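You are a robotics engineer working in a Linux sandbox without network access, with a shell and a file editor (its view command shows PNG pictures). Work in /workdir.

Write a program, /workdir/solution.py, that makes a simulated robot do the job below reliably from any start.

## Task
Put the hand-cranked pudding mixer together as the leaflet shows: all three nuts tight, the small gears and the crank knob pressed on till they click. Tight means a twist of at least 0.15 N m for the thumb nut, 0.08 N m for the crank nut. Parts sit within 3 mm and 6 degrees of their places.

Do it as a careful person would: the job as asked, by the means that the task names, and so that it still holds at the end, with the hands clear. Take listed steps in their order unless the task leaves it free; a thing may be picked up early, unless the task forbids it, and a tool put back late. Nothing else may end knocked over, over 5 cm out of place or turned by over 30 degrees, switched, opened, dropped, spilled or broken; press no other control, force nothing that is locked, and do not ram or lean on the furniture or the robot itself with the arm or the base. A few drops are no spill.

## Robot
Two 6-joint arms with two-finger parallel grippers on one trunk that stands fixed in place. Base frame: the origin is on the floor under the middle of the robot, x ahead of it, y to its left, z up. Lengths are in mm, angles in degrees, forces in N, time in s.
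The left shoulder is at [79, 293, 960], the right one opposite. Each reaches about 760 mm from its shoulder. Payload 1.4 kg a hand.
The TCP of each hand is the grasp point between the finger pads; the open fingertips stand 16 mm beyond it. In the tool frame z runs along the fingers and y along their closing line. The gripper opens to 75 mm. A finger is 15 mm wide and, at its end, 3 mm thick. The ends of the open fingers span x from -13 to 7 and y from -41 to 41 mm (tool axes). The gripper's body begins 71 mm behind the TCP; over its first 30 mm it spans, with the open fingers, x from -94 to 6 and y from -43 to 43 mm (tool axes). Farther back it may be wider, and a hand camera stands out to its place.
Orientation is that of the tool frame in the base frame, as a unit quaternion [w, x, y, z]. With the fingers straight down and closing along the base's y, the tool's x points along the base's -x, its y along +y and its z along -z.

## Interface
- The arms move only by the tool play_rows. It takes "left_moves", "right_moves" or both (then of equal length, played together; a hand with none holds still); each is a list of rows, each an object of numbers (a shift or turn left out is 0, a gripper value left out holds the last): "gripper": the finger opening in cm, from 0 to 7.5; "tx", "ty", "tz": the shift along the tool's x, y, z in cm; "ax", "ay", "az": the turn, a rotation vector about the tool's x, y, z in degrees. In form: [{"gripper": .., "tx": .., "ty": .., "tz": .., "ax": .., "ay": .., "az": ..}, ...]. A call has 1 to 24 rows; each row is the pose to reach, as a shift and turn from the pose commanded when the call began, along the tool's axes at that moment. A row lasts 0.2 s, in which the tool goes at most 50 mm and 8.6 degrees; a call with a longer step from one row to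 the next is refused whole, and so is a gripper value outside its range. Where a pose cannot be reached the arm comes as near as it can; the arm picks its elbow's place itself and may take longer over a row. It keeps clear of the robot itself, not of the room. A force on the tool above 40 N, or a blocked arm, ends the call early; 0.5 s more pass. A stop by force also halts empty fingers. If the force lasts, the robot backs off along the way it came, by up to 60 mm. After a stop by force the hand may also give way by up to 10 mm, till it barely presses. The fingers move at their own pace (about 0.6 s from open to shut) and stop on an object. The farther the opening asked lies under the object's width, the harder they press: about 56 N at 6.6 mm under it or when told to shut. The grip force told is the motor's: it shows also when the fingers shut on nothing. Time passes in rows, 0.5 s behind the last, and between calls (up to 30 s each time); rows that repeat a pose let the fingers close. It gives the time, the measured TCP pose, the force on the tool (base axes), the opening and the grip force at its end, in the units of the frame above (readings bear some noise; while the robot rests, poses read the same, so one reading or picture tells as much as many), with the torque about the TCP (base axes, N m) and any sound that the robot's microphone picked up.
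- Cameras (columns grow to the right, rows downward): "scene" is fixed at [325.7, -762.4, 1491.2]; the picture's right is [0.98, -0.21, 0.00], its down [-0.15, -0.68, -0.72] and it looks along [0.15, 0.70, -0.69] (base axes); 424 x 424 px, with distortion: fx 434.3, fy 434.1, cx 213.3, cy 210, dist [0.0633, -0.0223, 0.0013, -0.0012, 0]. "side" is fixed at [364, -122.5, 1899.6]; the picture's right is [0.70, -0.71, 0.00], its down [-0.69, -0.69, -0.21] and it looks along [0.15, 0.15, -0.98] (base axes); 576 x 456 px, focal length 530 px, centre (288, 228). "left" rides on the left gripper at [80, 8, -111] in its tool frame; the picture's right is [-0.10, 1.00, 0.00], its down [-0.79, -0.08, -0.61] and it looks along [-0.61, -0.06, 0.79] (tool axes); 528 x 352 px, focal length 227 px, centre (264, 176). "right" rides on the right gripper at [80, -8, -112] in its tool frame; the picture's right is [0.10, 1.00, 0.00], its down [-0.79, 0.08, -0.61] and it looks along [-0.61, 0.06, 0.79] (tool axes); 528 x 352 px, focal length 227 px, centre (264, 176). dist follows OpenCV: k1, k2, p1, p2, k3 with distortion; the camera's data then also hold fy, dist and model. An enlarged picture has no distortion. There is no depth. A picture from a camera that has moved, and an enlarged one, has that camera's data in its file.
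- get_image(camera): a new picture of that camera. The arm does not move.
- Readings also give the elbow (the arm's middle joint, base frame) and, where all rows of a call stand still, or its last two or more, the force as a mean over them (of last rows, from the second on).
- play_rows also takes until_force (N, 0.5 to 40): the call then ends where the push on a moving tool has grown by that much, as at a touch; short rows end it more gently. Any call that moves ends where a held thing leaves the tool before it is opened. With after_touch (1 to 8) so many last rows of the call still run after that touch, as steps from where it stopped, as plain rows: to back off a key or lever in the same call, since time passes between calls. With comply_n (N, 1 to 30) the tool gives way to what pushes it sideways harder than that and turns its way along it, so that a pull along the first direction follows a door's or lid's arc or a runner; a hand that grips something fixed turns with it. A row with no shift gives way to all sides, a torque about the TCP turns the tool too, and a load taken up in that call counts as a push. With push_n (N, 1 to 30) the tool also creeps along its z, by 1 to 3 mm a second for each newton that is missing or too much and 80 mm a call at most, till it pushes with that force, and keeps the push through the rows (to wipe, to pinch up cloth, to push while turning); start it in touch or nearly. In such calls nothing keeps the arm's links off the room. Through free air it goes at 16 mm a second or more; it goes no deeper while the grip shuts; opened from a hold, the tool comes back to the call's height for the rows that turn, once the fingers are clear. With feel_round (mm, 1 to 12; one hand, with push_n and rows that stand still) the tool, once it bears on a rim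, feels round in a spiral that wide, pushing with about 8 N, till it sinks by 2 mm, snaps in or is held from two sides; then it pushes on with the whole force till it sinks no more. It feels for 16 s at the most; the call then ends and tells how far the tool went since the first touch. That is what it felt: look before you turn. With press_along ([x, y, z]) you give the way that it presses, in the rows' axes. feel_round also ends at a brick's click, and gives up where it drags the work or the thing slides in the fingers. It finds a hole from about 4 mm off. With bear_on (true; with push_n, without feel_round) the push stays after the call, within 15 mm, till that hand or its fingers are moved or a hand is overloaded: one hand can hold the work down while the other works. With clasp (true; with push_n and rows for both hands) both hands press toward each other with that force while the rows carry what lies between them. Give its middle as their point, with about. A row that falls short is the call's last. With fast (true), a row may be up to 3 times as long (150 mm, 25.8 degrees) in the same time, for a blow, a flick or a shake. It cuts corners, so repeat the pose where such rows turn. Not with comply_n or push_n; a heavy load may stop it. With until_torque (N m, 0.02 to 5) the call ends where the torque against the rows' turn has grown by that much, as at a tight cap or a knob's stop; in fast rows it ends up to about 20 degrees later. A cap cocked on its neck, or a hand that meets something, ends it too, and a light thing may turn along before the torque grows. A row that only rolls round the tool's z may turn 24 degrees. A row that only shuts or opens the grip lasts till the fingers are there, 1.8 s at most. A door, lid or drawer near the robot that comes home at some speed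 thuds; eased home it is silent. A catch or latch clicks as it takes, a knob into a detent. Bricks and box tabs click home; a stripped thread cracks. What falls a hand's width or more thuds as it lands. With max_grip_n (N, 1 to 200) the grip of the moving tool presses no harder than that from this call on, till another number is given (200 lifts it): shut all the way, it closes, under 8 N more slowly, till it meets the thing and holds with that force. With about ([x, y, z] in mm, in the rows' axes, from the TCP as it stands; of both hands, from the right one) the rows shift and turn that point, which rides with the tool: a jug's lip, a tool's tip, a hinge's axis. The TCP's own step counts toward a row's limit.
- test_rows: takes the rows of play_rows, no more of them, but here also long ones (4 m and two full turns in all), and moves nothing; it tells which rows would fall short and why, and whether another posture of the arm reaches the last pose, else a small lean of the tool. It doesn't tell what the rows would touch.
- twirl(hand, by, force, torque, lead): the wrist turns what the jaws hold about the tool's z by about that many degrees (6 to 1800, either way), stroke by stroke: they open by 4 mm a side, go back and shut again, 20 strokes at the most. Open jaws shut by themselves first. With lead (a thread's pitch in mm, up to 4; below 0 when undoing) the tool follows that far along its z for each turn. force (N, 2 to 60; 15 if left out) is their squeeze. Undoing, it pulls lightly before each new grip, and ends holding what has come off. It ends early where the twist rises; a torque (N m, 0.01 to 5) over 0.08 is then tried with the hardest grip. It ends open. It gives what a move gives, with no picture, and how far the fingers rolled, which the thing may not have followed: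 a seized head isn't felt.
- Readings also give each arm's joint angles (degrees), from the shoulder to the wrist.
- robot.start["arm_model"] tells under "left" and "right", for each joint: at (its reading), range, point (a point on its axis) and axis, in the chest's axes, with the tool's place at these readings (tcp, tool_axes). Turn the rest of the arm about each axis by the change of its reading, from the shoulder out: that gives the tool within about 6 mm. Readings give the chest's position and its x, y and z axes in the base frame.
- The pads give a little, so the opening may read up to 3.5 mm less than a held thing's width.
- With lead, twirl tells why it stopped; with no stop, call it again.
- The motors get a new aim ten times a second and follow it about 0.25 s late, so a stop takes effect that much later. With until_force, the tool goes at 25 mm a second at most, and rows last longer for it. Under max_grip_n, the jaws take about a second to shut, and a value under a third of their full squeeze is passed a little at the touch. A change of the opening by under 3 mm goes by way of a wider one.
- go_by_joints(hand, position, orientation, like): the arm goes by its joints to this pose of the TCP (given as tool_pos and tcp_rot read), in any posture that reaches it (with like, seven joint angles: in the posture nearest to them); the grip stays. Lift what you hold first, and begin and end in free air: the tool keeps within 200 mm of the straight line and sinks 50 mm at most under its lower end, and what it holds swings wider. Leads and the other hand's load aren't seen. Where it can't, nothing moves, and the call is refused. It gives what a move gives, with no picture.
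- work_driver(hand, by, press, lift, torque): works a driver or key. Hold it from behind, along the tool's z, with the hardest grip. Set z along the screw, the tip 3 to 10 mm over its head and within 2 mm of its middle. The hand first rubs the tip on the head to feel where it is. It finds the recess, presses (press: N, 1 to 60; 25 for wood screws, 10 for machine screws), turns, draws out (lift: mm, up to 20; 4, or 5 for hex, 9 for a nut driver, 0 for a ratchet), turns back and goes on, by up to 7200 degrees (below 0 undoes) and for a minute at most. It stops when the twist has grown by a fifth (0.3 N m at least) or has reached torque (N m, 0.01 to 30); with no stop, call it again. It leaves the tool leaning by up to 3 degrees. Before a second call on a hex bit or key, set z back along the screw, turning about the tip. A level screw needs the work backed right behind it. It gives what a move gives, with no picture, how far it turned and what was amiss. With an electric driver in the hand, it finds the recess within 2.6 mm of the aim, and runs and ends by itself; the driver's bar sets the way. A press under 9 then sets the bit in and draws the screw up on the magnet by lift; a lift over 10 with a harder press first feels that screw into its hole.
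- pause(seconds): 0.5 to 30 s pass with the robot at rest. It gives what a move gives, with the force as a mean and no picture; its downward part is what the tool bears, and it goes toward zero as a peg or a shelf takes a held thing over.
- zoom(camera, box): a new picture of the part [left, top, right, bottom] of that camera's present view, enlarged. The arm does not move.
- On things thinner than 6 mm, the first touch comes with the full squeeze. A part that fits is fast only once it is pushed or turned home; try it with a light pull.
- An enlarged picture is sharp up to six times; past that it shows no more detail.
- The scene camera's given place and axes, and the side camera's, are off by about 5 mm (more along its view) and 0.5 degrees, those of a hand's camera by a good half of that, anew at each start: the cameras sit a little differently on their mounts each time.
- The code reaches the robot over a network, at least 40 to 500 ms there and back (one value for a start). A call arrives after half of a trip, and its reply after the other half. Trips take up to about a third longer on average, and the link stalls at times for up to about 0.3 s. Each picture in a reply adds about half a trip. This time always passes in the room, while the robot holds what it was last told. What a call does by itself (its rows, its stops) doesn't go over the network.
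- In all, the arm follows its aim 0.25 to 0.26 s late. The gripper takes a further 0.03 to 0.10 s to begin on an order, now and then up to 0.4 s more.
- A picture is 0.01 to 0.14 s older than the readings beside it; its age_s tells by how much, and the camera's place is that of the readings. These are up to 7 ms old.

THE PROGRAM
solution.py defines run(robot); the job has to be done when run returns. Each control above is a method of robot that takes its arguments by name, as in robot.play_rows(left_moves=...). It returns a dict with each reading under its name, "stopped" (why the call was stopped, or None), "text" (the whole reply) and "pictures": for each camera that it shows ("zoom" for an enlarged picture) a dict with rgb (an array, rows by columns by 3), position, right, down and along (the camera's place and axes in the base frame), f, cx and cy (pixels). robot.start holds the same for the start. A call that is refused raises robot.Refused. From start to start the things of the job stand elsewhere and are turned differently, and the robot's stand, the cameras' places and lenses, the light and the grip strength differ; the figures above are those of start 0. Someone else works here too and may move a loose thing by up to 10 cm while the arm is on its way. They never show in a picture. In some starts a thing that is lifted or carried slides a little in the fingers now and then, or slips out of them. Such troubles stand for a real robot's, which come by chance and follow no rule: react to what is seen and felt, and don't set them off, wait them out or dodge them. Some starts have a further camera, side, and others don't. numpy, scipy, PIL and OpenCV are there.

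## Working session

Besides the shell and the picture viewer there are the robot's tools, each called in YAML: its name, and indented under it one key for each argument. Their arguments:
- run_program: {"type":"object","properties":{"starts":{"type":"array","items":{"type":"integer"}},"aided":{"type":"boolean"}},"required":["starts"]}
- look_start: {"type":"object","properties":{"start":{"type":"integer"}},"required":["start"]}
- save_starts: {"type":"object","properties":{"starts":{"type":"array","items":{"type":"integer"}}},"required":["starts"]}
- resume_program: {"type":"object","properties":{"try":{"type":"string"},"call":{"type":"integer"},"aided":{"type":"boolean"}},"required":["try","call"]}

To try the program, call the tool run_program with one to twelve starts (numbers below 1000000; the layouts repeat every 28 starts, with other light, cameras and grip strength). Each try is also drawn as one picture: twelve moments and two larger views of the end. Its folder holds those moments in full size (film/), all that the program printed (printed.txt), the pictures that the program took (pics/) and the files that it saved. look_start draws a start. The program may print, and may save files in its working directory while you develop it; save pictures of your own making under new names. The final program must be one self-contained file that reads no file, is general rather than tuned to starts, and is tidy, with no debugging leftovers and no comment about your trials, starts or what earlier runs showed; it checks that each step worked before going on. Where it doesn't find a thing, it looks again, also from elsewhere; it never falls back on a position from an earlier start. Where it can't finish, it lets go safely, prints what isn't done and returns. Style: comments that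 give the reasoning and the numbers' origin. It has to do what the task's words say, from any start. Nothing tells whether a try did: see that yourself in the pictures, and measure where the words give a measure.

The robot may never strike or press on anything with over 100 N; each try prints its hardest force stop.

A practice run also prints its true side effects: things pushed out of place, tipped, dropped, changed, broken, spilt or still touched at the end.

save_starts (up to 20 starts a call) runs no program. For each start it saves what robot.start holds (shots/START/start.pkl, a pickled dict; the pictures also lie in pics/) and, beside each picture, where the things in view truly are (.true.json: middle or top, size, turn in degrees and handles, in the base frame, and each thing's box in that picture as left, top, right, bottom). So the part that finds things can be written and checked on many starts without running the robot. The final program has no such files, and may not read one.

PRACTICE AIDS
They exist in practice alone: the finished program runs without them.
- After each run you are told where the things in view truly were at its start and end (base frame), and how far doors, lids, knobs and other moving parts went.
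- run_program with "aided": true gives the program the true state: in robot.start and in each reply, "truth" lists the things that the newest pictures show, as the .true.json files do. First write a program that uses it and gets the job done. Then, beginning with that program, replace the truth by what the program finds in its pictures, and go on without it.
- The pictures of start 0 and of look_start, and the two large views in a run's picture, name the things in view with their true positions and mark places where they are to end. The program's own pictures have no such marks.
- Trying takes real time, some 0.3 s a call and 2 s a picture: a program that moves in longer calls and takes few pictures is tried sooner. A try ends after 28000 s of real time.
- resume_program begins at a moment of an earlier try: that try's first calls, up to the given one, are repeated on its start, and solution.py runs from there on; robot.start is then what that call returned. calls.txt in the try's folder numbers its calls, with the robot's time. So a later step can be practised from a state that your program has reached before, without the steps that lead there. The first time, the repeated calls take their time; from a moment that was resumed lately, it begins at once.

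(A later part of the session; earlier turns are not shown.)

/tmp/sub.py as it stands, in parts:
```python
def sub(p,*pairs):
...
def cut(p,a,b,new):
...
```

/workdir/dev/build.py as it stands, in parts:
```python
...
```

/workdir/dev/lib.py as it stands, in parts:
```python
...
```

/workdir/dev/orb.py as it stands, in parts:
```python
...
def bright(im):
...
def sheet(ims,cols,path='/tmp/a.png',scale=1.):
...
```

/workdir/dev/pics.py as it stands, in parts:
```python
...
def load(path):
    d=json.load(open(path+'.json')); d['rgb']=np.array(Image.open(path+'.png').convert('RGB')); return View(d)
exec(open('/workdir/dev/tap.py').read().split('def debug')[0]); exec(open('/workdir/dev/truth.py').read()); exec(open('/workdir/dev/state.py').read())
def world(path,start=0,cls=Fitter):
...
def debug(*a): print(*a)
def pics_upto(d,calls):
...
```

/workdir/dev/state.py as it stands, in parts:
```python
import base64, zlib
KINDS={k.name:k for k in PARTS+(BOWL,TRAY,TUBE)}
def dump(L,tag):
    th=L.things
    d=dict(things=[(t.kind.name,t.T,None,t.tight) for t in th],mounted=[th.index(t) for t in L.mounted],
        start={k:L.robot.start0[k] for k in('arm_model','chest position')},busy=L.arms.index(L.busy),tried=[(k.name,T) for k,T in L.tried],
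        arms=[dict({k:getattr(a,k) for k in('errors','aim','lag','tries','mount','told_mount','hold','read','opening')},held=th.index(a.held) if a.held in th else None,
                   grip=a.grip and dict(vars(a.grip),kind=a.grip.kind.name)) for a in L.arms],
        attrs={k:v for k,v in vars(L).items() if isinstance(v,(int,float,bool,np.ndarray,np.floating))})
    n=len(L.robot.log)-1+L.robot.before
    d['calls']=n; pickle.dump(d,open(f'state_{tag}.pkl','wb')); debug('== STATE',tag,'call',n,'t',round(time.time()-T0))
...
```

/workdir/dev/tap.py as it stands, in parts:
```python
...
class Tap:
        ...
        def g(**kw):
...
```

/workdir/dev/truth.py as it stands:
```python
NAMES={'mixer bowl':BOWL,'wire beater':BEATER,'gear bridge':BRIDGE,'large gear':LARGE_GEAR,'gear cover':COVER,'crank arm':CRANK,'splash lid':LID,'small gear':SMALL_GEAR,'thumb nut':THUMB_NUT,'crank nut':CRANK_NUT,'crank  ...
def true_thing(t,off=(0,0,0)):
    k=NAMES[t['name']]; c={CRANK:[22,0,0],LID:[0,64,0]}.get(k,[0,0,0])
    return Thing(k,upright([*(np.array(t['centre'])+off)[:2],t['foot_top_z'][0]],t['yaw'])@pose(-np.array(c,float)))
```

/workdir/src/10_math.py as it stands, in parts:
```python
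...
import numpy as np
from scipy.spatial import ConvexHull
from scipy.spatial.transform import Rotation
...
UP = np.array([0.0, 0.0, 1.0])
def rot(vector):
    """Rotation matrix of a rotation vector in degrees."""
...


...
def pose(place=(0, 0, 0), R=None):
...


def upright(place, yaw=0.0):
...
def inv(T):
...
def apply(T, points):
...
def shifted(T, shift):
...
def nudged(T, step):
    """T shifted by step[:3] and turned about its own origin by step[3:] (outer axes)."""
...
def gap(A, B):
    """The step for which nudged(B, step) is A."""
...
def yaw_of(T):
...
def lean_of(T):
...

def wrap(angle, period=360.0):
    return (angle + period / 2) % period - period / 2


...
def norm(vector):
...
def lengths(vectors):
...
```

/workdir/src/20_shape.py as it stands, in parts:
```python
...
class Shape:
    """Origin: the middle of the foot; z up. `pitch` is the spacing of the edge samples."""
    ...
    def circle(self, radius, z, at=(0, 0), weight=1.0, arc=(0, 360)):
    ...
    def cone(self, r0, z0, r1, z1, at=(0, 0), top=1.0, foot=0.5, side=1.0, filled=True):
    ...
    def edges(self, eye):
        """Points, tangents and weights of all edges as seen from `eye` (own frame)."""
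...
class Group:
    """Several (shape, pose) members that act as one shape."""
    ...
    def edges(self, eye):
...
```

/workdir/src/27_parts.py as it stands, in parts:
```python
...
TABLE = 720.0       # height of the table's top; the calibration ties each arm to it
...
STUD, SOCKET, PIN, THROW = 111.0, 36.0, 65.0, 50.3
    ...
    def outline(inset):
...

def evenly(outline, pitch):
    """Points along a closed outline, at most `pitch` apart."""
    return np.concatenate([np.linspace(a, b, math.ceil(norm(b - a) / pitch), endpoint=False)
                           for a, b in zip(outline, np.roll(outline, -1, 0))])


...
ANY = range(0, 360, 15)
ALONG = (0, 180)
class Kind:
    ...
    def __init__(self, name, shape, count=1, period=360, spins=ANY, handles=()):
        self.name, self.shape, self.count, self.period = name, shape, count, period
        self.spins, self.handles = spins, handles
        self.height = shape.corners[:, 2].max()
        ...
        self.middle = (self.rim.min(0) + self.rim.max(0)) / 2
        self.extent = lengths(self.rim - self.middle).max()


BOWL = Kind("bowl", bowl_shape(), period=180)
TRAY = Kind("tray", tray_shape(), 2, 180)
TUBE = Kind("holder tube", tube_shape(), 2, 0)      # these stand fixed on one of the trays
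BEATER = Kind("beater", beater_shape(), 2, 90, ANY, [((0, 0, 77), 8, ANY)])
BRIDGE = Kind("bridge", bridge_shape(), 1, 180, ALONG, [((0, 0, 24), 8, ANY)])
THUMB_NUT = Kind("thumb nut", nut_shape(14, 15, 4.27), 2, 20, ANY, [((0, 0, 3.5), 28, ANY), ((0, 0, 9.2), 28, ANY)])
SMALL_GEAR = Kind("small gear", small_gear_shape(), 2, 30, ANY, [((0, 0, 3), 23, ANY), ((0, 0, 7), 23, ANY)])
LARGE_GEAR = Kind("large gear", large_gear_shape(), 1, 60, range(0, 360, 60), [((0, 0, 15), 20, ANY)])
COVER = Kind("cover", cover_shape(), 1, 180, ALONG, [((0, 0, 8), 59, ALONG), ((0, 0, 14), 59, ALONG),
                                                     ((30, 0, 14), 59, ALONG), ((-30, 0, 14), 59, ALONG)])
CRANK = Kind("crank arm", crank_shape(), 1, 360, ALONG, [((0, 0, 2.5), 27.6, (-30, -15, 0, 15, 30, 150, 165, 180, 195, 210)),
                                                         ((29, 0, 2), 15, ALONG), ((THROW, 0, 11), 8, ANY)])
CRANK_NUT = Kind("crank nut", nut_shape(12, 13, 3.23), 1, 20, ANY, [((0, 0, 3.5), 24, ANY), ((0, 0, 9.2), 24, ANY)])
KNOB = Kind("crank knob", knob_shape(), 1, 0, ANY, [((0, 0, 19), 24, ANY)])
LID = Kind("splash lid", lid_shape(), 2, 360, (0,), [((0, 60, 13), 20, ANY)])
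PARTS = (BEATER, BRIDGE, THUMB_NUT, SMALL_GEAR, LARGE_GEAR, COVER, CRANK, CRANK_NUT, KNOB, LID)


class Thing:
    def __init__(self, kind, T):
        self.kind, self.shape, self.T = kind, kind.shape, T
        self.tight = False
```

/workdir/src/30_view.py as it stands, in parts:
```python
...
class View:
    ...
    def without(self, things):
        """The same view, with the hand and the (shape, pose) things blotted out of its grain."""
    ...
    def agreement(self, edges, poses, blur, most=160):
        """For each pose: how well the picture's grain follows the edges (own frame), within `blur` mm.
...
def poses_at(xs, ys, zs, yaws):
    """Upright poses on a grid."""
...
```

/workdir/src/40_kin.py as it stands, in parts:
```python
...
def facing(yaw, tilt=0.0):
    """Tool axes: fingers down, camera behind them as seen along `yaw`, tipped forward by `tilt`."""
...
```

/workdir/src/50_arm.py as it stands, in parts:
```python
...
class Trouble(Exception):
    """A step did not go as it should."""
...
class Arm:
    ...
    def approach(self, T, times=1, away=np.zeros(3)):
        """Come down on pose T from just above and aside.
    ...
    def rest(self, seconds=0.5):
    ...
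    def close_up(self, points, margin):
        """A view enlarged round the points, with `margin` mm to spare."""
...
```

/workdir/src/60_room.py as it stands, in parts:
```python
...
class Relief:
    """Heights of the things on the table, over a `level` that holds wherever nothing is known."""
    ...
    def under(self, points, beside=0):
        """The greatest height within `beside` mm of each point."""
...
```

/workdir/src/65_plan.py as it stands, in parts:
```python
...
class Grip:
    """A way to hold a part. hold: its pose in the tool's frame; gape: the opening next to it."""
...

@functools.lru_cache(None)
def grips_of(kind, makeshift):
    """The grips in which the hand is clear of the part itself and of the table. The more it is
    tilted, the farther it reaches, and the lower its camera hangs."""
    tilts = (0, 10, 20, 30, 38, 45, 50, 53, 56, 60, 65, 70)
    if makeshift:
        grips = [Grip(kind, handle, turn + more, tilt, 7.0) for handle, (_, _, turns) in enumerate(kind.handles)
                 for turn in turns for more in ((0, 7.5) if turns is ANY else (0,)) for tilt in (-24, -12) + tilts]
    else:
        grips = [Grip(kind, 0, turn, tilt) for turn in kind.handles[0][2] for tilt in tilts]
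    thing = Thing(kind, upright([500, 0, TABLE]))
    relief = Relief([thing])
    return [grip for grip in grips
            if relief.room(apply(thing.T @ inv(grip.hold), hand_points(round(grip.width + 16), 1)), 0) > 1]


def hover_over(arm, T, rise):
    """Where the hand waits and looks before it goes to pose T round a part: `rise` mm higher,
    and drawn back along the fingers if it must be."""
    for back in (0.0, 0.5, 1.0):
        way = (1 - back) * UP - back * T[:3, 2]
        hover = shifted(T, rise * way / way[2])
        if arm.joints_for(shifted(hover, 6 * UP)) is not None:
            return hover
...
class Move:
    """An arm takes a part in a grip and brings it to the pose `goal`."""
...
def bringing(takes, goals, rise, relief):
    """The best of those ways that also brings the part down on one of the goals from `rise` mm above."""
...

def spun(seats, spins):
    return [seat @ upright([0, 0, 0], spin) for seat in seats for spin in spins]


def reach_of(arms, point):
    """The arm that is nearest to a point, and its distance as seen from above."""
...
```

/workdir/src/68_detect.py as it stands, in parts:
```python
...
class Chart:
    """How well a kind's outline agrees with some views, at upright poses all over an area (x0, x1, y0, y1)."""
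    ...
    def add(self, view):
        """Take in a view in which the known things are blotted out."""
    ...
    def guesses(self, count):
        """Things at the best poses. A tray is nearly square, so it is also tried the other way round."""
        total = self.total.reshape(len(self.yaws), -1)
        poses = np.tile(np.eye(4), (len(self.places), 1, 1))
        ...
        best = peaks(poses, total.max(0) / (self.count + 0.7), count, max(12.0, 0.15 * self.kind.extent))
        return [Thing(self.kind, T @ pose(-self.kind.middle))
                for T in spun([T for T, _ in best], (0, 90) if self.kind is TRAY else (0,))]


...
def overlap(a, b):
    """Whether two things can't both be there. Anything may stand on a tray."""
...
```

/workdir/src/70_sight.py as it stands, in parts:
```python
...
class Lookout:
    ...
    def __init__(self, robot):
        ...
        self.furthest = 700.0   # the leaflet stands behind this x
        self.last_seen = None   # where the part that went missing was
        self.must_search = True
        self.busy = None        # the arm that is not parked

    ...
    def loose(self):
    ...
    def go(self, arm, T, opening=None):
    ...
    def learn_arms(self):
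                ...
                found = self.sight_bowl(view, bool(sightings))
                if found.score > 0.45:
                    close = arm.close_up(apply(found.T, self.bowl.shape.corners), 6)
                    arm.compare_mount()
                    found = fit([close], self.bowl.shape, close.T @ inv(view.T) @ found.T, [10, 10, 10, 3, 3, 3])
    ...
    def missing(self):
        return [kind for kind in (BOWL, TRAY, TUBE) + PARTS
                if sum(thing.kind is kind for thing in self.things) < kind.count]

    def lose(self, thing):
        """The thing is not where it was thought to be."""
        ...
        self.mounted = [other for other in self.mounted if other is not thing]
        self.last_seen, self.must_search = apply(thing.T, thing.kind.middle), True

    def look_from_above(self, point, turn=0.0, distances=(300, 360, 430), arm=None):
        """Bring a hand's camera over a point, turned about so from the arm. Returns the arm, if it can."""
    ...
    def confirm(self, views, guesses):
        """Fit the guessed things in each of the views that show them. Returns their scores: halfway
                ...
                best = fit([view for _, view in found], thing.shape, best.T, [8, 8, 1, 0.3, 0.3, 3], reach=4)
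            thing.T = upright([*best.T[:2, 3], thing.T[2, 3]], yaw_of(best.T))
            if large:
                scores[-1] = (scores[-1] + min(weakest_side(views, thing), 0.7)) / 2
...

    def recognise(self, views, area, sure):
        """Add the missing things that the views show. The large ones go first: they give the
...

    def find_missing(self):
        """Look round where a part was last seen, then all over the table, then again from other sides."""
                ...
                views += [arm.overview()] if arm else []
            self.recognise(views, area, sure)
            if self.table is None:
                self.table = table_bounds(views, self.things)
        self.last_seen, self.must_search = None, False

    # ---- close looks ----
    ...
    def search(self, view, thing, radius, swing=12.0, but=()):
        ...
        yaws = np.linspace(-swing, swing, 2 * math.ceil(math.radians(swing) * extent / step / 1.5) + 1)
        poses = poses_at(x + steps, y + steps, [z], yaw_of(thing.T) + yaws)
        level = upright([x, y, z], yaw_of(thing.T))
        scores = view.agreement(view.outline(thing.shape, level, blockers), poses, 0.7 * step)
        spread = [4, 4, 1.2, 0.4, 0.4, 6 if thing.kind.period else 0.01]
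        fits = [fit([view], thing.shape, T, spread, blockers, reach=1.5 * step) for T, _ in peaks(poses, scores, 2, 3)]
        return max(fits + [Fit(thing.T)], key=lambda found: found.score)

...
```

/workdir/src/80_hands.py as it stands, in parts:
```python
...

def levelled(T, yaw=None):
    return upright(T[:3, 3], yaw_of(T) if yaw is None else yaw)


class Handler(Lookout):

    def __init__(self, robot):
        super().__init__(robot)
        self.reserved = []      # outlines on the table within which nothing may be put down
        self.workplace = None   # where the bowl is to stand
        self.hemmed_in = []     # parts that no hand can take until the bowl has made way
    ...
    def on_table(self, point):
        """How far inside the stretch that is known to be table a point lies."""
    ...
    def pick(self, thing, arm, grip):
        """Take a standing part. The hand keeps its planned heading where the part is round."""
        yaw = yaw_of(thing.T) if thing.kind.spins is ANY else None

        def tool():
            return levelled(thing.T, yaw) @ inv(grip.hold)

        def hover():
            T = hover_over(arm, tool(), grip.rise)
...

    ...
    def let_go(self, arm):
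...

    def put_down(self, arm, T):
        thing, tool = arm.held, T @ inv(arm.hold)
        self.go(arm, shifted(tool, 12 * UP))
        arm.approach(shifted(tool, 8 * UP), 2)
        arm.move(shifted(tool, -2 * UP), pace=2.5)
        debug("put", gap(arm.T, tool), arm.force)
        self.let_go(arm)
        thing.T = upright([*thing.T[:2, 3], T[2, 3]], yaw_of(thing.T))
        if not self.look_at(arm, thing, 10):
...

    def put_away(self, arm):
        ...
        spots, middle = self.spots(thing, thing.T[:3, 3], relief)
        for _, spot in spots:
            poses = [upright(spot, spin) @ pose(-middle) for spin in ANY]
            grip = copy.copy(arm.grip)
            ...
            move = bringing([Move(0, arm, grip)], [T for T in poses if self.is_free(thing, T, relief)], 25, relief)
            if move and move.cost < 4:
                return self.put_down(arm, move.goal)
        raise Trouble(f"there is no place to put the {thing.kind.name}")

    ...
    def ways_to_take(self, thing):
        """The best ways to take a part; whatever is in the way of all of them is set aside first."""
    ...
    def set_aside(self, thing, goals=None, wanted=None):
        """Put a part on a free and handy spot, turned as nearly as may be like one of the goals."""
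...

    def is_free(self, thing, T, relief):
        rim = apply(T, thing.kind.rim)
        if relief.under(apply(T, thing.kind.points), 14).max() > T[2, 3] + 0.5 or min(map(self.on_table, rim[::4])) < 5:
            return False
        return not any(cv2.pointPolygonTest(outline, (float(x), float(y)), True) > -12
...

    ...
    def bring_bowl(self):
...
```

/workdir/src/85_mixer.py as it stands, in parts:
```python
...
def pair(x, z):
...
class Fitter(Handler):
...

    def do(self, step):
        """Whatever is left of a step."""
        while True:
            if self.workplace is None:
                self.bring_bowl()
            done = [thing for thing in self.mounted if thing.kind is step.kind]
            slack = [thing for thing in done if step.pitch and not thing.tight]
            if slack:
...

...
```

```bash
cd /workdir; d=$(ls -dt runs/* | head -1); echo $d; grep -hE "^(HOOK|RESULT|TROUBLE|END|FETCH)" $d/debug.txt | sed 's/  */ /g' | cut -c1-170; tail -3 $d/printed.txt
```

```text
runs/040_start42
FETCH crank arm [426. 401. 725.] left 0 1.2 0.4
HOOK 300 0 [-8. 0. 10. -3.5] 1.0 1.4 8.8
HOOK 300 0 [-11.5 -2.09 10. -3.5 ] -1.0 0.0 4.7
RESULT True [0.75 0.39 0.36 0.38 0.33 0.11]
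HOOK 240 0 [-8. 0. 10. -3.5] -1.0 -0.1 3.0
RESULT True [-0.98 0.27 0.99 -1.11 -0.13 0.05]
HOOK 240 0 [-8. 0. 10. -3.5] -1.0 -0.3 3.0
RESULT True [-1.12 -0.19 0.41 -1. 0.01 -0.19]
HOOK 300 0 [-8. 0. 10. -3.5] -1.1 0.6 4.5
RESULT True [ 0.03 0.81 0.98 0.12 0.27 -0.09]
HOOK 300 0 [-8. 0. 10. -3.5] -0.1 0.8 8.9
HOOK 300 0 [-8. -1.2 7. -5. ] -0.5 0.8 9.0
HOOK 300 0 [-8. -2.45 4. -6.5 ] -1.1 -0.3 1.7
RESULT True [ 0.33 0.8 1.33 -0.17 0.19 -0.01]
HOOK 240 0 [-8. 0. 10. -3.5] -1.0 -0.3 4.2
RESULT True [-0.97 0.35 2.07 -0.74 -0.1 -0.32]
HOOK 240 0 [-8. 0. 10. -3.5] -1.0 0.1 3.7
RESULT True [-1.09 0.27 2.11 -1. 0.04 -0.37]
HOOK 300 0 [-8. 0. 10. -3.5] -1.2 0.5 4.8
RESULT True [ 0.11 0.95 0.54 0.1 -0.14 -0.3 ]
HOOK 300 0 [-8. 0. 10. -3.5] -0.7 0.9 8.9
HOOK 300 0 [-8. -1.35 7. -5. ] -1.1 -0.1 3.4
RESULT True [ 0.57 0.44 1.52 -0.07 0.32 -0.21]
HOOK 240 0 [-8. 0. 10. -3.5] -0.9 -0.4 4.9
RESULT True [-0.87 0.19 1.57 -0.99 -0.17 -0.07]
END 
```

```bash
cd /workdir; grep -l "left the tool" runs/*/debug.txt; grep -h -A3 "TROUBLE.*left the tool" runs/03[3-8]*/debug.txt | grep truth | cut -c1-300; cat dev/orb.py | head -30; cat dev/mont.py
```

```text
runs/034_start2/debug.txt
runs/035_start4/debug.txt
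runs/036_start1/debug.txt
runs/037_start3/debug.txt
runs/038_start35/debug.txt
runs/038_start41/debug.txt
runs/038_start44/debug.txt
   truth: mixer bowl [438.0, 43.0, 776.0] y-97.0 t0; crank nut [287.0, 179.0, 726.0] y163.0 t180
   truth: mixer bowl [412.0, -170.0, 776.0] y-47.0 t0; gear bridge [377.0, 75.0, 751.0] y83.0 t0
   truth: mixer bowl [583.0, 82.0, 776.0] y90.0 t0; gear cover [439.0, 118.0, 731.0] y-61.0 t0
   truth: mixer bowl [427.0, 54.0, 776.0] y-95.0 t0; crank arm [461.0, -245.0, 736.0] y-107.0 t90
   truth: mixer bowl [465.0, -10.0, 776.0] y-93.0 t0; splash lid [401.0, -8.0, 818.0] y87.0 t0; splash lid [462.0, -292.0, 742.0] y-176.0 t4
   truth: mixer bowl [413.0, 64.0, 776.0] y-118.0 t0; wire beater [381.0, 11.0, 805.0] y-143.0 t102; wire beater [395.0, 33.0, 779.0] y92.0 t2
exec(open('/workdir/dev/lib.py').read()); exec(open('/workdir/dev/ba.py').read())
np.set_printoptions(suppress=True,linewidth=250,precision=2)
def orbits(name,runs=None):
    """[(truth pose, [views])]"""
    res=[]
    for f in sorted(glob.glob('/workdir/runs/*/out.pkl')):
        if runs and not any(r in f for r in runs): continue
        out=pickle.load(open(f,'rb'))
        if not isinstance(out,dict) or 'off' not in out: continue
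        O=[o for o in out['orbit'] if o[2]['name']==name]
        if not O: continue
        t=O[0][2]; T=upright([*(np.array(t['centre'])+out['off'])[:2],t['foot_top_z'][0]],t['yaw'])
        vs=[View(p,None,[(finger_shape(75,False),inv(out['mount'][h]))]) for h,p,_ in O]
        res.append((T,vs,t))
    return res
def upr(v,im):
    """turn the picture so that up is up"""
    return im[::-1,::-1] if v.T[2,1]>0 else im
def bright(im):
    im=im.astype(np.float32); g=230/max(np.percentile(im,98),40)
    return (255*np.clip(im*g/255,0,1)**.75).astype(np.uint8)
def sheet(ims,cols,path='/tmp/a.png',scale=1.):
    ims=[cv2.resize(np.ascontiguousarray(i),None,fx=scale,fy=scale,interpolation=cv2.INTER_AREA if scale<1 else cv2.INTER_CUBIC) for i in ims]
    h=max(i.shape[0] for i in ims); w=max(i.shape[1] for i in ims); rows=-(-len(ims)//cols); S=np.zeros((rows*h,cols*w,3),np.uint8)
    for k,i in enumerate(ims): S[k//cols*h:,k%cols*w:][:i.shape[0],:i.shape[1]]=i
    Image.fromarray(S).save(path)
def crop(v,im,T,r,h,size=260,up=1):
    c=(v.pixels(apply(T,[0,0,h/2]))+.5)*up; s=v.scale(T[:3,3])*math.hypot(r,h/2)*1.1*up; k=size/2/s
    return upr(v,cv2.warpAffine(im,np.array([[k,0,size/2-k*c[0]],[0,k,size/2-k*c[1]]]),(size,size),flags=cv2.INTER_CUBIC))
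import sys
from PIL import Image, ImageDraw
def mont(files,out,cols=3,size=None):
    ims=[Image.open(f).convert('RGB') if isinstance(f,str) else Image.fromarray(f) for f in files]
    if size: ims=[i.resize((int(i.size[0]*size),int(i.size[1]*size)),Image.LANCZOS) for i in ims]
    w=max(i.size[0] for i in ims); h=max(i.size[1] for i in ims)
    W=Image.new('RGB',(w*min(cols,len(ims)),h*((len(ims)+cols-1)//cols)))
    for k,(i,f) in enumerate(zip(ims,files)):
        if isinstance(f,str): ImageDraw.Draw(i).text((2,2),f.split('/')[-1][:-4],fill='yellow')
        W.paste(i,((k%cols)*w,(k//cols)*h))
    W.save(out)
if __name__=='__main__':
    mont(sys.argv[3:],'/tmp/a.png',int(sys.argv[1]),float(sys.argv[2]))
```

```bash
cd /workdir; grep -n -A14 "TROUBLE.*left the tool" runs/034_start2/debug.txt | cut -c1-160 | head -30; grep -n -A8 "TROUBLE.*left the tool" runs/037_start3/debug.txt | cut -c1-160; cat > /tmp/t2.py <<'EOF'
exec(open('/workdir/dev/pics.py').read())
ims=[]
for run,name,tilt in (('034_start2','crank nut',180),('037_start3','crank arm',90),('038_start41','wire beater',102),('038_start35','splash lid',4)):
    got=[]
    for f in sorted(glob.glob(f'/workdir/runs/{run}/pics/*.true.json'),key=lambda f:int(f.split('/')[-1].split('_')[0])):
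        d=json.load(open(f)); d=d if isinstance(d,list) else d['things']
        for t in d:
            if t['name']==name and abs(t['tilt']-tilt)<=1 and 'box' in t: got.append((t['box'][2]-t['box'][0],f,t))
    print(run,len(got))
    for w,f,t in sorted(got,key=lambda g:-g[0])[:2]:
        im=np.array(Image.open(f[:-10]+'.png').convert('RGB')); l,tp,r,b=t['box']; s=max(r-l,b-tp)*.65; c=((l+r)/2,(tp+b)/2); k=150/s
        ims.append(bright(cv2.warpAffine(im,np.array([[k,0,150-k*c[0]],[0,k,150-k*c[1]]]),(300,300),flags=cv2.INTER_CUBIC))); print(f,t)
if ims: sheet(ims,4)
EOF
OMP_NUM_THREADS=1 python3 /tmp/t2.py; ls runs/034_start2/pics | tail -4
```

```text
547:TROUBLE the left arm was stopped on its way: stopped in row 8 (left hand): the held thing left the tool; the commanded pose is now the measured one
548-== STATE trouble4 call 953 t 1891
549-   truth: mixer bowl [438.0, 43.0, 776.0] y-97.0 t0; crank nut [287.0, 179.0, 726.0] y163.0 t180
550-mixer 0.65 [-0.35  1.07  1.42  0.24 -0.11  0.22] 720.9
551-  seen crank nut 0.64 [279. 185. 720.] -7 
552-FETCH crank nut [279. 185. 720.] left 0 0.5
553-look crank nut 0.63 [ 1.38 -0.79 -1.2  -0.02  0.06  0.11]
554-down [ 0.11 -0.36 -0.14 -0.14 -0.14  0.03]
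555-look crank nut 0.61 [ 0.2   1.28 -0.05  0.05 -0.05  0.26]
556-shut [-0.48 -1.55 -0.39  0.03  0.01  0.03] 22.4 56.8
557-held 0.61 [-0.91  0.09  0.43 -0.04  0.2   0.79] 22.4
558-held 0.62 [ 0.1   0.01 -0.1   0.01  0.15  0.15] 22.4
559-mixer 0.65 [-1.12 -0.78  0.39  0.34  0.44 -0.1 ] 721.3
560-align [ 0.12  2.34 -0.85 -0.14 -0.07 -0.16] [-0.5   1.18 -1.36  0.12  0.13 -0.24]
561-held 0.62 [ 0.08 -0.01 -0.09  0.1   0.1   0.03] 22.4
240:TROUBLE the right arm was stopped on its way: stopped in row 10 (right hand): the held thing left the tool; the commanded pose is now the measured one
241-== STATE trouble2 call 355 t 423
242-   truth: mixer bowl [427.0, 54.0, 776.0] y-95.0 t0; crank arm [461.0, -245.0, 736.0] y-107.0 t90
243-mixer 0.55 [ 0.3   0.99 -0.07  0.09 -0.08  0.2 ] 720.9 True
244-  seen holder tube 0.69 [ 539. -277.  724.] 0 
245-  seen holder tube 0.67 [ 540. -186.  724.] 0 
246-== STATE surveyed call 567 t 651
247-SURVEY off: ['tray (138, 0)', 'tray (138, 0)', 'crank knob (109, 0)', 'crank nut (136, 0)', 'thumb nut (138, 0)', 'thumb nut (138, 0)', 'small gear (138, 0)
248-mixer 0.57 [ 0.37  0.43  0.12 -0.   -0.02  0.  ] 721.1 True
034_start2 0
037_start3 0
038_start41 0
038_start35 0
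998_right.json
998_right.png
999_zoom.json
999_zoom.png
```

```bash
cd /workdir; cat > /tmp/t2.py <<'EOF'
exec(open('/workdir/dev/pics.py').read())
d='/workdir/runs/034_start2'
fs=pics_upto(d,985)[-12:]
print(fs)
sheet([bright(np.array(Image.open(f+'.png').convert('RGB')))[::-1,::-1] for f in fs[-6:]],3,scale=0.9)
EOF
OMP_NUM_THREADS=1 python3 /tmp/t2.py
```

```text
['/workdir/runs/034_start2/pics/1023_zoom', '/workdir/runs/034_start2/pics/1024_zoom', '/workdir/runs/034_start2/pics/1026_zoom', '/workdir/runs/034_start2/pics/1027_zoom', '/workdir/runs/034_start2/pics/1029_zoom', '/workdir/runs/034_start2/pics/1030_zoom', '/workdir/runs/034_start2/pics/1033_zoom', '/workdir/runs/034_start2/pics/1036_zoom', '/workdir/runs/034_start2/pics/1039_zoom', '/workdir/runs/034_start2/pics/1045_left', '/workdir/runs/034_start2/pics/1046_zoom', '/workdir/runs/034_start2/pics/1049_left']
```

View /tmp/a.png

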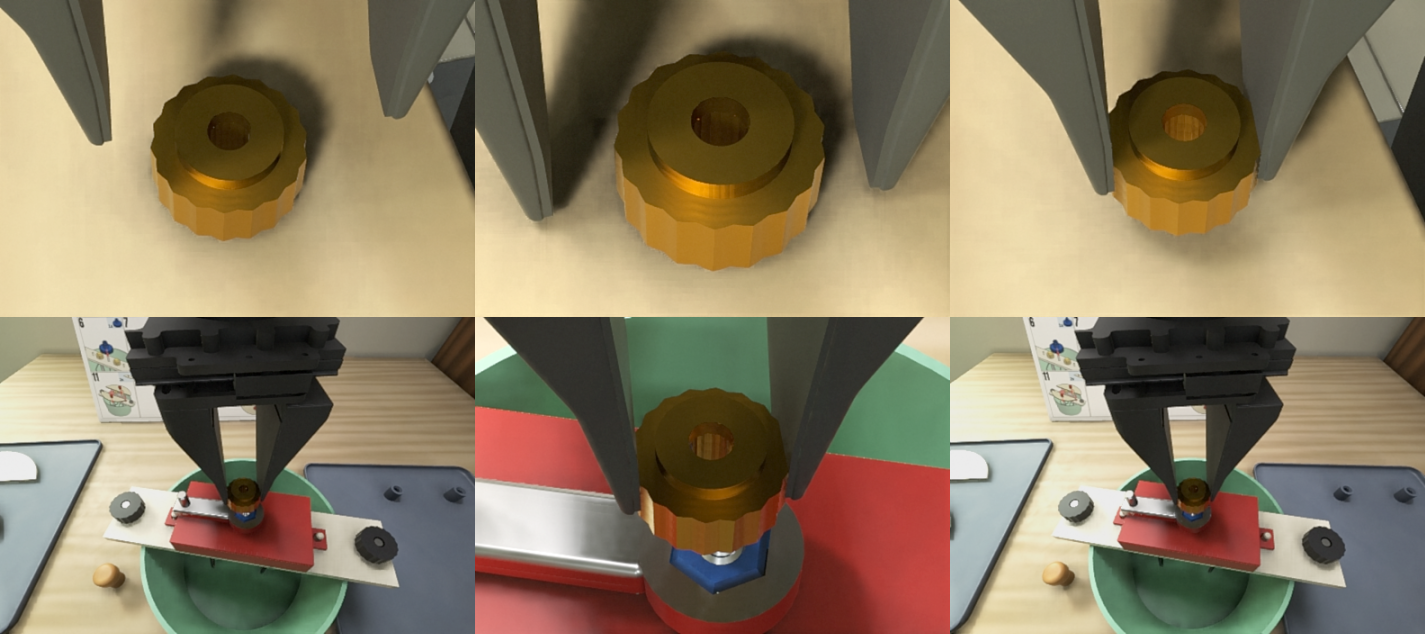

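```bash
cd /workdir; cat > /tmp/e.py <<'EOF'
exec(open('/tmp/sub.py').read())
sub('src/27_parts.py',('''        self.extent = lengths(self.rim - self.middle).max()

''','''        self.extent = lengths(self.rim - self.middle).max()
        self.part, self.lean = self, 0


class Fallen(Kind):
    """A part that has come to lie on its side or on its head.

    It is turned by `spin` about its own z and then leans over by `lean` degrees about y. The fingers
    take it along y at its point `waist`, and may let go once it leans by one of the angles `release`."""

    def __init__(self, part, lean, waist, width, release, spin=0, foot=None):
        R = rot([0, lean, 0]) @ rot([0, 0, spin])
        lowest = (part.shape.edges(1000 * R[1])[0] @ R[2]).min()
        self.stance, self.release = pose(-(R @ waist) * [1, 1, 0] - lowest * UP, R), release
        shape = Group([(shape, self.stance) for shape in (part.shape, foot) if shape])
        # The fingertips reach 5 mm past the waist, so that the part can't be squeezed out.
        handle = max(apply(self.stance, waist)[2] - 5, 2.5) * UP
        if lean == 180:
            super().__init__(part.name, shape, 0, part.period, ANY, [(handle, width, ANY)])
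        else:
            super().__init__(part.name, shape, 0, 360, (0,), [(handle, width, ALONG)])
        self.part, self.lean = part, lean

'''),('''class Thing:
''','''@functools.lru_cache(None)
def stances(part):
    """All the ways in which a part may come to rest. The angles are those of the faces of its convex hull.

    A hand can tip by about 100 degrees over the table, so a part on its head is first laid on its side."""
    if part is BEATER:
        return part, *(Fallen(part, lean, (0, 0, 82), 8, (0,)) for lean in (84, 108))
    if part is CRANK:
        return part, Fallen(part, 167, (0, 0, 4), 27.6, (60, 75), 180), \\
            *(Fallen(part, 90, (THROW, 0, 15), 8, (0, 10), spin) for spin in (83, -83))
    if part not in (THUMB_NUT, CRANK_NUT, SMALL_GEAR, LARGE_GEAR, KNOB):
        return (part,)      # the flat ones don't turn over
    height, width, foot, releases = {
        THUMB_NUT: (9, 28, foot_shape(4.27, 9.8), {90: (0, 10, 20), 180: (90,)}),
        CRANK_NUT: (8, 24, foot_shape(3.23, 8.4), {90: (0, 10, 20), 180: (90,)}),
        SMALL_GEAR: (6, 23, foot_shape(3.1), {90: (0, 10, 20), 180: (90,)}),
        LARGE_GEAR: (6, 48, foot_shape(4.2), {90: (0, 15, 30), 128: (15, 30, 45), 180: (60, 75, 90)}),
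        KNOB: (26, 24, foot_shape(4.1), {82: (0, 8), 180: (82,)})}[part]
    return part, *(Fallen(part, lean, (0, 0, height), width, release, foot=foot) for lean, release in releases.items())


class Thing:
'''),('''def evenly(outline, pitch):''','''def foot_shape(bore, collar=0):
    """What shows of a round part only when it has fallen over."""
    shape = Shape(0.6)
    shape.circle(bore, 0, weight=2)
    if collar:
        shape.cone(collar, 0, collar, 3, top=0.5, foot=1, filled=False)
    return shape


def evenly(outline, pitch):'''))
sub('src/10_math.py',('''from scipy.spatial import ConvexHull''','''from scipy.optimize import linprog
from scipy.spatial import ConvexHull'''),('''def wrap(angle''','''def levelled(T, yaw=None):
    return upright(T[:3, 3], yaw_of(T) if yaw is None else yaw)


def settled(T):
    """Pose T made level, unless it leans by more than a fit errs."""
    return T if lean_of(T) > 2.5 else levelled(T)


def wrap(angle'''))
sub('src/80_hands.py',('''def levelled(T, yaw=None):
    return upright(T[:3, 3], yaw_of(T) if yaw is None else yaw)


''',''))
sub('src/65_plan.py',('''    if makeshift:
        grips = [Grip(kind, handle, turn + more, tilt, 7.0) for handle, (_, _, turns) in enumerate(kind.handles)
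                 for turn in turns for more in ((0, 7.5) if turns is ANY else (0,)) for tilt in (-24, -12) + tilts]
    else:
''','''    tilts += (-10, -20, -30, -35, -40, -45) if kind.lean else (-12, -24) if makeshift else ()
    if makeshift:
        grips = [Grip(kind, handle, turn + more, tilt, 7.0) for handle, (_, _, turns) in enumerate(kind.handles)
                 for turn in turns for more in ((0, 7.5) if turns is ANY else (0,)) for tilt in tilts]
    else:
'''),('''def spun(seats''','''def tipped_poses(grip, lean):
    """The poses, on the floor at the origin, to which a hand can tip a fallen part so that it leans by that much."""
    kind, found = grip.kind, []
    for way in (1, -1):
        tilt = grip.tilt + way * (kind.lean - lean)
        T = pose(R=facing(0, tilt)) @ grip.hold
        if -65 < tilt < 75 and abs(lean_of(T @ kind.stance) - lean) < 2:
            found.append(shifted(T, -apply(T, kind.shape.corners)[:, 2].min() * UP))
    return found


def spun(seats'''))
sub('src/68_detect.py',('''        """Things at the best poses. A tray is nearly square, so it is also tried the other way round."""''',
'''        """Things at the best poses. A tray is nearly square, and the ends of a part on its side are much
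        alike, so these are also tried the other way round."""'''),
('''        return [Thing(self.kind, T @ pose(-self.kind.middle))
                for T in spun([T for T, _ in best], (0, 90) if self.kind is TRAY else (0,))]
''','''        spins = (0, 90) if self.kind is TRAY else (0, 180) if 0 < self.kind.lean < 135 else (0,)
        return [Thing(self.kind, T @ pose(-self.kind.middle)) for T in spun([T for T, _ in best], spins)]


def propped(thing, relief):
    """The same thing where it would come to rest on what is under it: on the plane that is lowest at its middle."""
    middle, points = apply(thing.T, thing.kind.middle), apply(thing.T, thing.kind.points)
    rows = np.c_[(points - middle)[:, :2], np.ones(len(points))]
    *slope, rise = linprog([0, 0, 1], -rows, points[:, 2] - relief.under(points), bounds=[(-0.4, 0.4)] * 2 + [(None, None)]).x
    step = np.r_[rise * UP, np.degrees(np.arctan([slope[1], -slope[0], 0]))]
    return Thing(thing.kind, nudged(thing.T @ pose(thing.kind.middle), step) @ pose(-thing.kind.middle))
'''))
sub('src/70_sight.py',('''        self.last_seen = None   # where the part that went missing was
''','''        self.last_seen = None   # where the part that went missing was
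        self.lost = set()       # the kinds of which that has happened
'''),('''                if sum(thing.kind is kind for thing in self.things) < kind.count]''','''                if sum(thing.kind.part is kind for thing in self.things) < kind.count]'''),
('''        self.last_seen, self.must_search = apply(thing.T, thing.kind.middle), True
''','''        self.last_seen, self.must_search = apply(thing.T, thing.kind.middle), True
        self.lost.add(thing.kind.part)
'''),('''            thing.T = upright([*best.T[:2, 3], thing.T[2, 3]], yaw_of(best.T))
''','''            thing.T = best.T if lean_of(thing.T) > 2.5 else upright([*best.T[:2, 3], thing.T[2, 3]], yaw_of(best.T))
'''))
cut('src/70_sight.py','    def recognise(','    def find_missing(','''    def guesses(self, kinds, views, area, count):
        """The likeliest things of those kinds in an area, so many of each."""
        floors = Relief([thing for thing in self.things if thing.kind is TRAY])
        charts = [Chart(kind, area, floors) for kind in kinds]
        for view in views if charts else ():
            view = view.without([(thing.shape, thing.T) for thing in self.things])
            for chart in charts:
                chart.add(view)
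        return [thing for chart in charts for thing in chart.guesses(count)]

    def ranked(self, views, guesses):
        return sorted(zip(self.confirm(views, guesses), guesses), key=lambda pair: -pair[0])

    def recognise(self, views, area, sure):
        """Add the things not yet found that the views show. The large ones go first: they give the
        height at which the small ones stand, and their edges are then no longer taken for others."""
        for kinds, count in (((TRAY,), 14), ((LID, COVER, BRIDGE), 14), (PARTS + (TUBE,), 20)):
            kinds = [kind for kind in self.missing() if kind in kinds and kind not in self.lost]
            for score, thing in self.ranked(views, self.guesses(kinds, views, area, count)):
                if score > 0.35 and not any(overlap(thing, other) for other in self.things):
                    debug("  seen", thing.kind.name, round(score, 2), thing.T[:3, 3].round(), round(yaw_of(thing.T)), "" if thing.kind in self.missing() else "SPARE")
                if score > sure and thing.kind in self.missing() and not any(overlap(thing, other) for other in self.things):
                    self.things.append(thing)

    def lying_anyhow(self, part, views, area, count):
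        """Ranked guesses at a lost part, which may have fallen over or lean on something."""
        guesses, relief = self.guesses(stances(part), views, area, count), self.relief()
        leaning = [propped(thing, relief) for thing in guesses if thing.kind is part]
        guesses = [thing for thing in guesses if not any(overlap(thing, other) for other in self.things)]
        ranked = self.ranked(views, guesses + [thing for thing in leaning if lean_of(thing.T) > 2.5])
        for score, thing in ranked[:5]:
            debug("  lying", part.name, thing.kind.lean, round(score, 2), apply(thing.T, thing.kind.middle).round(), round(yaw_of(thing.T)), round(lean_of(thing.T)))
        return ranked

    def examine(self, part, point):
        """Close looks from two sides tell whether a lost part is near that point, and how it lies."""
        views = []
        for turn in (-50, 50):
            arm = self.look_from_above(point, turn, (220, 280, 360))
            views += [arm.close_up([point], max(part.extent, part.height / 2) + 35)] if arm else []
        for score, thing in self.lying_anyhow(part, views, (point[:2, None] + [-35, 35]).ravel(), 3)[:1]:
            if score > 0.5:
                self.things.append(thing)
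                debug("EXAMINED", part.name, thing.kind.lean, round(score, 2), truth_of(self, thing))
                return True
        return False

    def recover(self, part, views, area):
        """Examine the three likeliest places of a lost part."""
        points = []
        for score, thing in self.lying_anyhow(part, views, area, 8):
            point = apply(thing.T, thing.kind.middle)
            if score > 0.3 and len(points) < 3 and all(norm(point - other) > 30 for other in points):
                points.append(point)
        any(self.examine(part, point) for point in points)

''')
sub('src/70_sight.py',('''            self.recognise(views, area, sure)
''','''            self.recognise(views, area, sure)
            for part in self.missing():
                if part in self.lost:
                    self.recover(part, views, area)
'''),('''        poses = poses_at(x + steps, y + steps, [z], yaw_of(thing.T) + yaws)
        level = upright([x, y, z], yaw_of(thing.T))
        scores = view.agreement(view.outline(thing.shape, level, blockers), poses, 0.7 * step)
        spread = [4, 4, 1.2, 0.4, 0.4, 6 if thing.kind.period else 0.01]
''','''        T = settled(thing.T)
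        poses = poses_at(x + steps, y + steps, [z], yaws) @ pose(R=T[:3, :3])
        scores = view.agreement(view.outline(thing.shape, T, blockers), poses, 0.7 * step)
        spread = [4, 4, *((3, 2, 2) if lean_of(T) > 2.5 else (1.2, 0.4, 0.4)), 6 if thing.kind.period else 0.01]
'''),('''        if found.score > 0.45:
            thing.T = found.T
''','''        if found.score > 0.45:
            thing.T = found.T if lean_of(thing.T) > 2.5 else levelled(found.T)
'''))
sub('src/80_hands.py',('''        yaw = yaw_of(thing.T) if thing.kind.spins is ANY else None

        def tool():
            return levelled(thing.T, yaw) @ inv(grip.hold)
''','''        yaw = yaw_of(thing.T)

        def tool():
            spin = yaw - yaw_of(thing.T) if thing.kind.spins is ANY else 0
            return settled(thing.T) @ upright([0, 0, 0], spin) @ inv(grip.hold)
'''),('''    def put_down(self, arm, T):
        thing, tool = arm.held, T @ inv(arm.hold)
        self.go(arm, shifted(tool, 12 * UP))
        arm.approach(shifted(tool, 8 * UP), 2)
        arm.move(shifted(tool, -2 * UP), pace=2.5)
        debug("put", gap(arm.T, tool), arm.force)
        self.let_go(arm)
''','''    def set_down(self, arm, T):
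        tool = T @ inv(arm.hold)
        self.go(arm, shifted(tool, 12 * UP))
        arm.approach(shifted(tool, 8 * UP), 2)
        arm.move(shifted(tool, -2 * UP), pace=2.5)
        debug("put", gap(arm.T, tool), arm.force)
        self.let_go(arm)

    def put_down(self, arm, T):
        thing = arm.held
        self.set_down(arm, T)
'''),('''            if move and move.cost < 4:
                return self.put_down(arm, move.goal)
''','''            if move and move.cost < 4 + rank / 10:
                return self.put_down(arm, move.goal)
'''),('''        for _, spot in spots:
            poses = [upright(spot, spin)''','''        for rank, (_, spot) in enumerate(spots):
            poses = [upright(spot, spin)'''),
('''    def is_free(self, thing, T, relief):
        rim = apply(T, thing.kind.rim)
        if relief.under(apply(T, thing.kind.points), 14).max() > T[2, 3] + 0.5 or min(map(self.on_table, rim[::4])) < 5:
''','''    def stand_up(self, thing):
        """Tip a fallen part over toward upright and put it on a free spot; where no hand can do that
        from where it lies, only move it."""
        kind, relief, best = thing.kind, self.relief([thing]), None
        takes = list({(take.arm, take.grip.tilt, kind.lean < 180 and take.grip.hold[1, 1] > 0): take
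                      for take in self.ways_to_take(thing)[::-1]}.values())[::-1]
        # It might roll a little, so it keeps away from the table's edge.
        spots = [(cost, spot) for cost, spot in self.spots(thing, thing.T[:3, 3], relief)[0]
                 if self.on_table(spot) > 60 and relief.under(spot, kind.extent + 25) < spot[2] + 0.5]
        for cost, spot in spots[:40:4]:
            for take in takes:
                for lean in kind.release:
                    more = cost + (lean - kind.release[0]) / 10
                    if not best or take.cost + more < best.cost:
                        goals = [upright(spot, yaw) @ T for T in tipped_poses(take.grip, lean) for yaw in ANY]
                        move = bringing([take], [T for T in goals if self.is_free(thing, T, relief)], 25, relief)
                        if move and (not best or move.cost + more < best.cost):
                            best = Move(move.cost + more, move.arm, move.grip, move.goal)
        if not best:
            # An arm tips its hand most freely at right angles to itself.
            out = thing.T[:3, 3] - reach_of(self.arms, thing.T[:3, 3])[0].linkage.base
            across = upright(thing.T[:3, 3], math.degrees(math.atan2(out[1], out[0])) + 90)
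            return self.set_aside(thing, spun([across], ALONG))
        debug("STAND", kind.name, kind.lean, thing.T[:3, 3].round(), best.arm.name, best.grip.tilt, round(lean_of(best.goal @ kind.stance)), round(best.cost, 1), best.goal[:3, 3].round())
        self.pick(thing, best.arm, best.grip)
        # A part on its head is round, and the hand keeps its planned heading whatever way the part has been fitted.
        spin = yaw_of(inv(best.arm.hold) @ best.grip.hold) if kind.lean == 180 else 0
        self.set_down(best.arm, best.goal @ upright([0, 0, 0], -spin))
        self.lose(thing)
        self.must_search = not self.examine(kind.part, apply(thing.T, kind.middle) * [1, 1, 0] + TABLE * UP)
        if self.must_search:
            raise Trouble(f"the {kind.name} did not stay where it was put down")

    def is_free(self, thing, T, relief):
        rim = apply(T, thing.kind.rim)
        if np.ptp(relief.under(apply(T, thing.kind.points), 14)) > 0.5 or min(map(self.on_table, rim[::4])) < 5:
'''))
sub('src/85_mixer.py',('''        while True:
            if self.workplace is None:
                self.bring_bowl()
''','''        while True:
            self.stand_all_up()
            if self.workplace is None:
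                self.bring_bowl()
'''),('''    def do(self, step):
''','''    def stand_all_up(self):
        for _ in range(6):
            fallen = [thing for thing in self.loose() if thing.kind.lean]
            if not fallen:
                return
            self.stand_up(fallen[0])
        raise Trouble("a part does not stay upright")

    def do(self, step):
'''))
EOF
python3 /tmp/e.py; cat >> dev/state.py <<'EOF'
def truth_of(L,thing):
    m=apply(thing.T,thing.kind.middle); c=[t for t in L.robot.seen if NAMES.get(t['name']) is thing.kind.part]
    if not c: return None
    t=min(c,key=lambda t:norm((m-t['centre'])[:2])); return f"at {m.round()} y{round(yaw_of(thing.T))} l{round(lean_of(thing.T))} true {t['centre']} y{t['yaw']} t{t['tilt']}"
EOF
python3 - <<'EOF'
exec(open('/tmp/sub.py').read())
sub('dev/state.py',("KINDS={k.name:k for k in PARTS+(BOWL,TRAY,TUBE)}","KINDS={k.name+(str(i) if i else ''):k for p in PARTS+(BOWL,TRAY,TUBE) for i,k in enumerate(stances(p))}; KN={k:n for n,k in KINDS.items()}"),
("things=[(t.kind.name,","things=[(KN[t.kind],"),("tried=[(k.name,T)","tried=[(KN[k],T)"),("kind=a.grip.kind.name","kind=KN[a.grip.kind]"))
EOF
cat dev/lib.py | head -8; python3 dev/build.py; cat > /tmp/t3.py <<'EOF'
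exec(open('/workdir/dev/pics.py').read())
for p in PARTS:
    for k in stances(p)[1:]:
        print(k.name,k.lean,'h',round(k.height,1),'ext',round(k.extent),k.handles[0][0].round(1),'minz',k.shape.corners[:,2].min().round(1),'tilts',sorted({(round(g.hold[1,1]) if k.lean<180 else 0,g.tilt) for g in grips_of(k,False)}))
EOF
OMP_NUM_THREADS=1 python3 /tmp/t3.py | sed 's/), (/ /g; s/, /:/g'
```

```text
import glob, pickle, json, sys, os
_src=''.join(open(f).read() for f in sorted(glob.glob('/workdir/src/*.py')))
exec(compile(_src,'src','exec'))
from PIL import Image, ImageDraw
sys.path.insert(0,'/workdir/dev')
from mont import mont
def draw(view,items,up=1,things=(),gain=1.0):
    im=np.clip(view.rgb*float(gain),0,255).astype(np.uint8)
beater 84 h 50.3 ext 52 [ 0.   0.  19.8] minz -9.9 tilts [(-1:38 -1:45 -1:50 -1:53 -1:56 -1:60 1:-45 1:-40 1:-35 1:-30 1:-20 1:-10 1:0 1:10)]
beater 108 h 54.5 ext 50 [0.  0.  4.6] minz -8.1 tilts [(-1:50 -1:53 -1:56)]
thumb nut 90 h 28.2 ext 16 [0.  0.  9.3] minz 0.4 tilts [(-1:-45 -1:-40 -1:-35 -1:-30 -1:-20 -1:-10 -1:0 -1:10 -1:20 -1:30 -1:38 -1:45 -1:50 -1:53 -1:56 1:-45 1:-40 1:-35 1:-30 1:-20 1:-10 1:0 1:10 1:20 1:30 1:38 1:45 1:50 1:53 1:56)]
thumb nut 180 h 15.0 ext 14 [0.  0.  2.5] minz 0.0 tilts [(0:-40 0:-35 0:-30 0:-20 0:-10 0:0 0:10 0:20 0:30 0:38 0:45 0:50 0:53)]
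small gear 90 h 26.8 ext 16 [0.  0.  8.4] minz 0.0 tilts [(-1:-45 -1:-40 -1:-35 -1:-30 -1:-20 -1:-10 -1:0 -1:10 -1:20 -1:30 -1:38 -1:45 -1:50 -1:53 -1:56 1:-45 1:-40 1:-35 1:-30 1:-20 1:-10 1:0 1:10 1:20 1:30 1:38 1:45 1:50 1:53 1:56)]
small gear 180 h 17.0 ext 13 [0. 0. 6.] minz -0.0 tilts [(0:-45 0:-40 0:-35 0:-30 0:-20 0:-10 0:0 0:10 0:20 0:30 0:38 0:45 0:50 0:53 0:56)]
large gear 90 h 49.1 ext 29 [ 0.   0.  20.4] minz 1.7 tilts [(-1:-45 -1:-40 -1:-35 -1:-30 -1:-20 -1:-10 -1:0 -1:10 -1:20 -1:30 -1:38 -1:45 -1:50 -1:53 -1:56 -1:60 1:-45 1:-40 1:-35 1:-30 1:-20 1:-10 1:0 1:10 1:20 1:30 1:38 1:45 1:50 1:53 1:56 1:60)]
large gear 128 h 46.0 ext 26 [ 0.   0.  18.6] minz 0.9 tilts [(-1:-45 -1:-40 -1:-35 -1:-30 -1:-20 -1:-10 -1:0 -1:10 -1:20 -1:30 -1:38 -1:45 -1:50 -1:53 -1:56 -1:60 1:-45 1:-40 1:-35 1:-30 1:-20 1:-10 1:0 1:10 1:20 1:30 1:38 1:45 1:50 1:53 1:56 1:60)]
large gear 180 h 34.0 ext 24 [ 0.  0. 23.] minz 1.3 tilts [(0:-45 0:-40 0:-35 0:-30 0:-20 0:-10 0:0 0:10 0:20 0:30 0:38 0:45 0:50 0:53 0:56 0:60)]
crank arm 167 h 24.9 ext 37 [0.  0.  2.7] minz 0.0 tilts [(-1:-40 -1:-35 -1:-30 -1:-20 -1:-10 -1:0 -1:10 -1:20 -1:30 -1:38 -1:45 -1:50 -1:53 1:-40 1:-35 1:-30 1:-20 1:-10 1:0 1:10 1:20 1:30 1:38 1:45 1:50 1:53)]
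crank arm 90 h 29.2 ext 39 [0.  0.  3.5] minz -0.0 tilts [(-1:38 -1:45 -1:50 -1:53 1:-40 1:-35 1:-30 1:-20 1:-10 1:0)]
crank arm 90 h 29.2 ext 39 [0.  0.  3.5] minz -0.0 tilts [(-1:38 -1:45 -1:50 -1:53 1:-40 1:-35 1:-30 1:-20 1:-10 1:0)]
crank nut 90 h 24.1 ext 14 [0.  0.  7.3] minz 0.4 tilts [(-1:-45 -1:-40 -1:-35 -1:-30 -1:-20 -1:-10 -1:0 -1:10 -1:20 -1:30 -1:38 -1:45 -1:50 -1:53 -1:56 1:-45 1:-40 1:-35 1:-30 1:-20 1:-10 1:0 1:10 1:20 1:30 1:38 1:45 1:50 1:53 1:56)]
crank nut 180 h 13.0 ext 12 [0.  0.  2.5] minz 0.0 tilts [(0:-40 0:-35 0:-30 0:-20 0:-10 0:0 0:10 0:20 0:30 0:38 0:45 0:50 0:53)]
crank knob 82 h 25.1 ext 20 [0.  0.  7.5] minz -0.0 tilts [(-1:-45 -1:-40 -1:-35 -1:-30 -1:-20 -1:-10 -1:0 -1:10 -1:20 -1:30 -1:38 -1:45 -1:50 -1:53 -1:56 1:-45 1:-40 1:-35 1:-30 1:-20 1:-10 1:0 1:10 1:20 1:30 1:38 1:45 1:50 1:53 1:56)]
crank knob 180 h 36.0 ext 12 [0. 0. 5.] minz -0.0 tilts [(0:-45 0:-40 0:-35 0:-30 0:-20 0:-10 0:0 0:10 0:20 0:30 0:38 0:45 0:50 0:53 0:56)]
```

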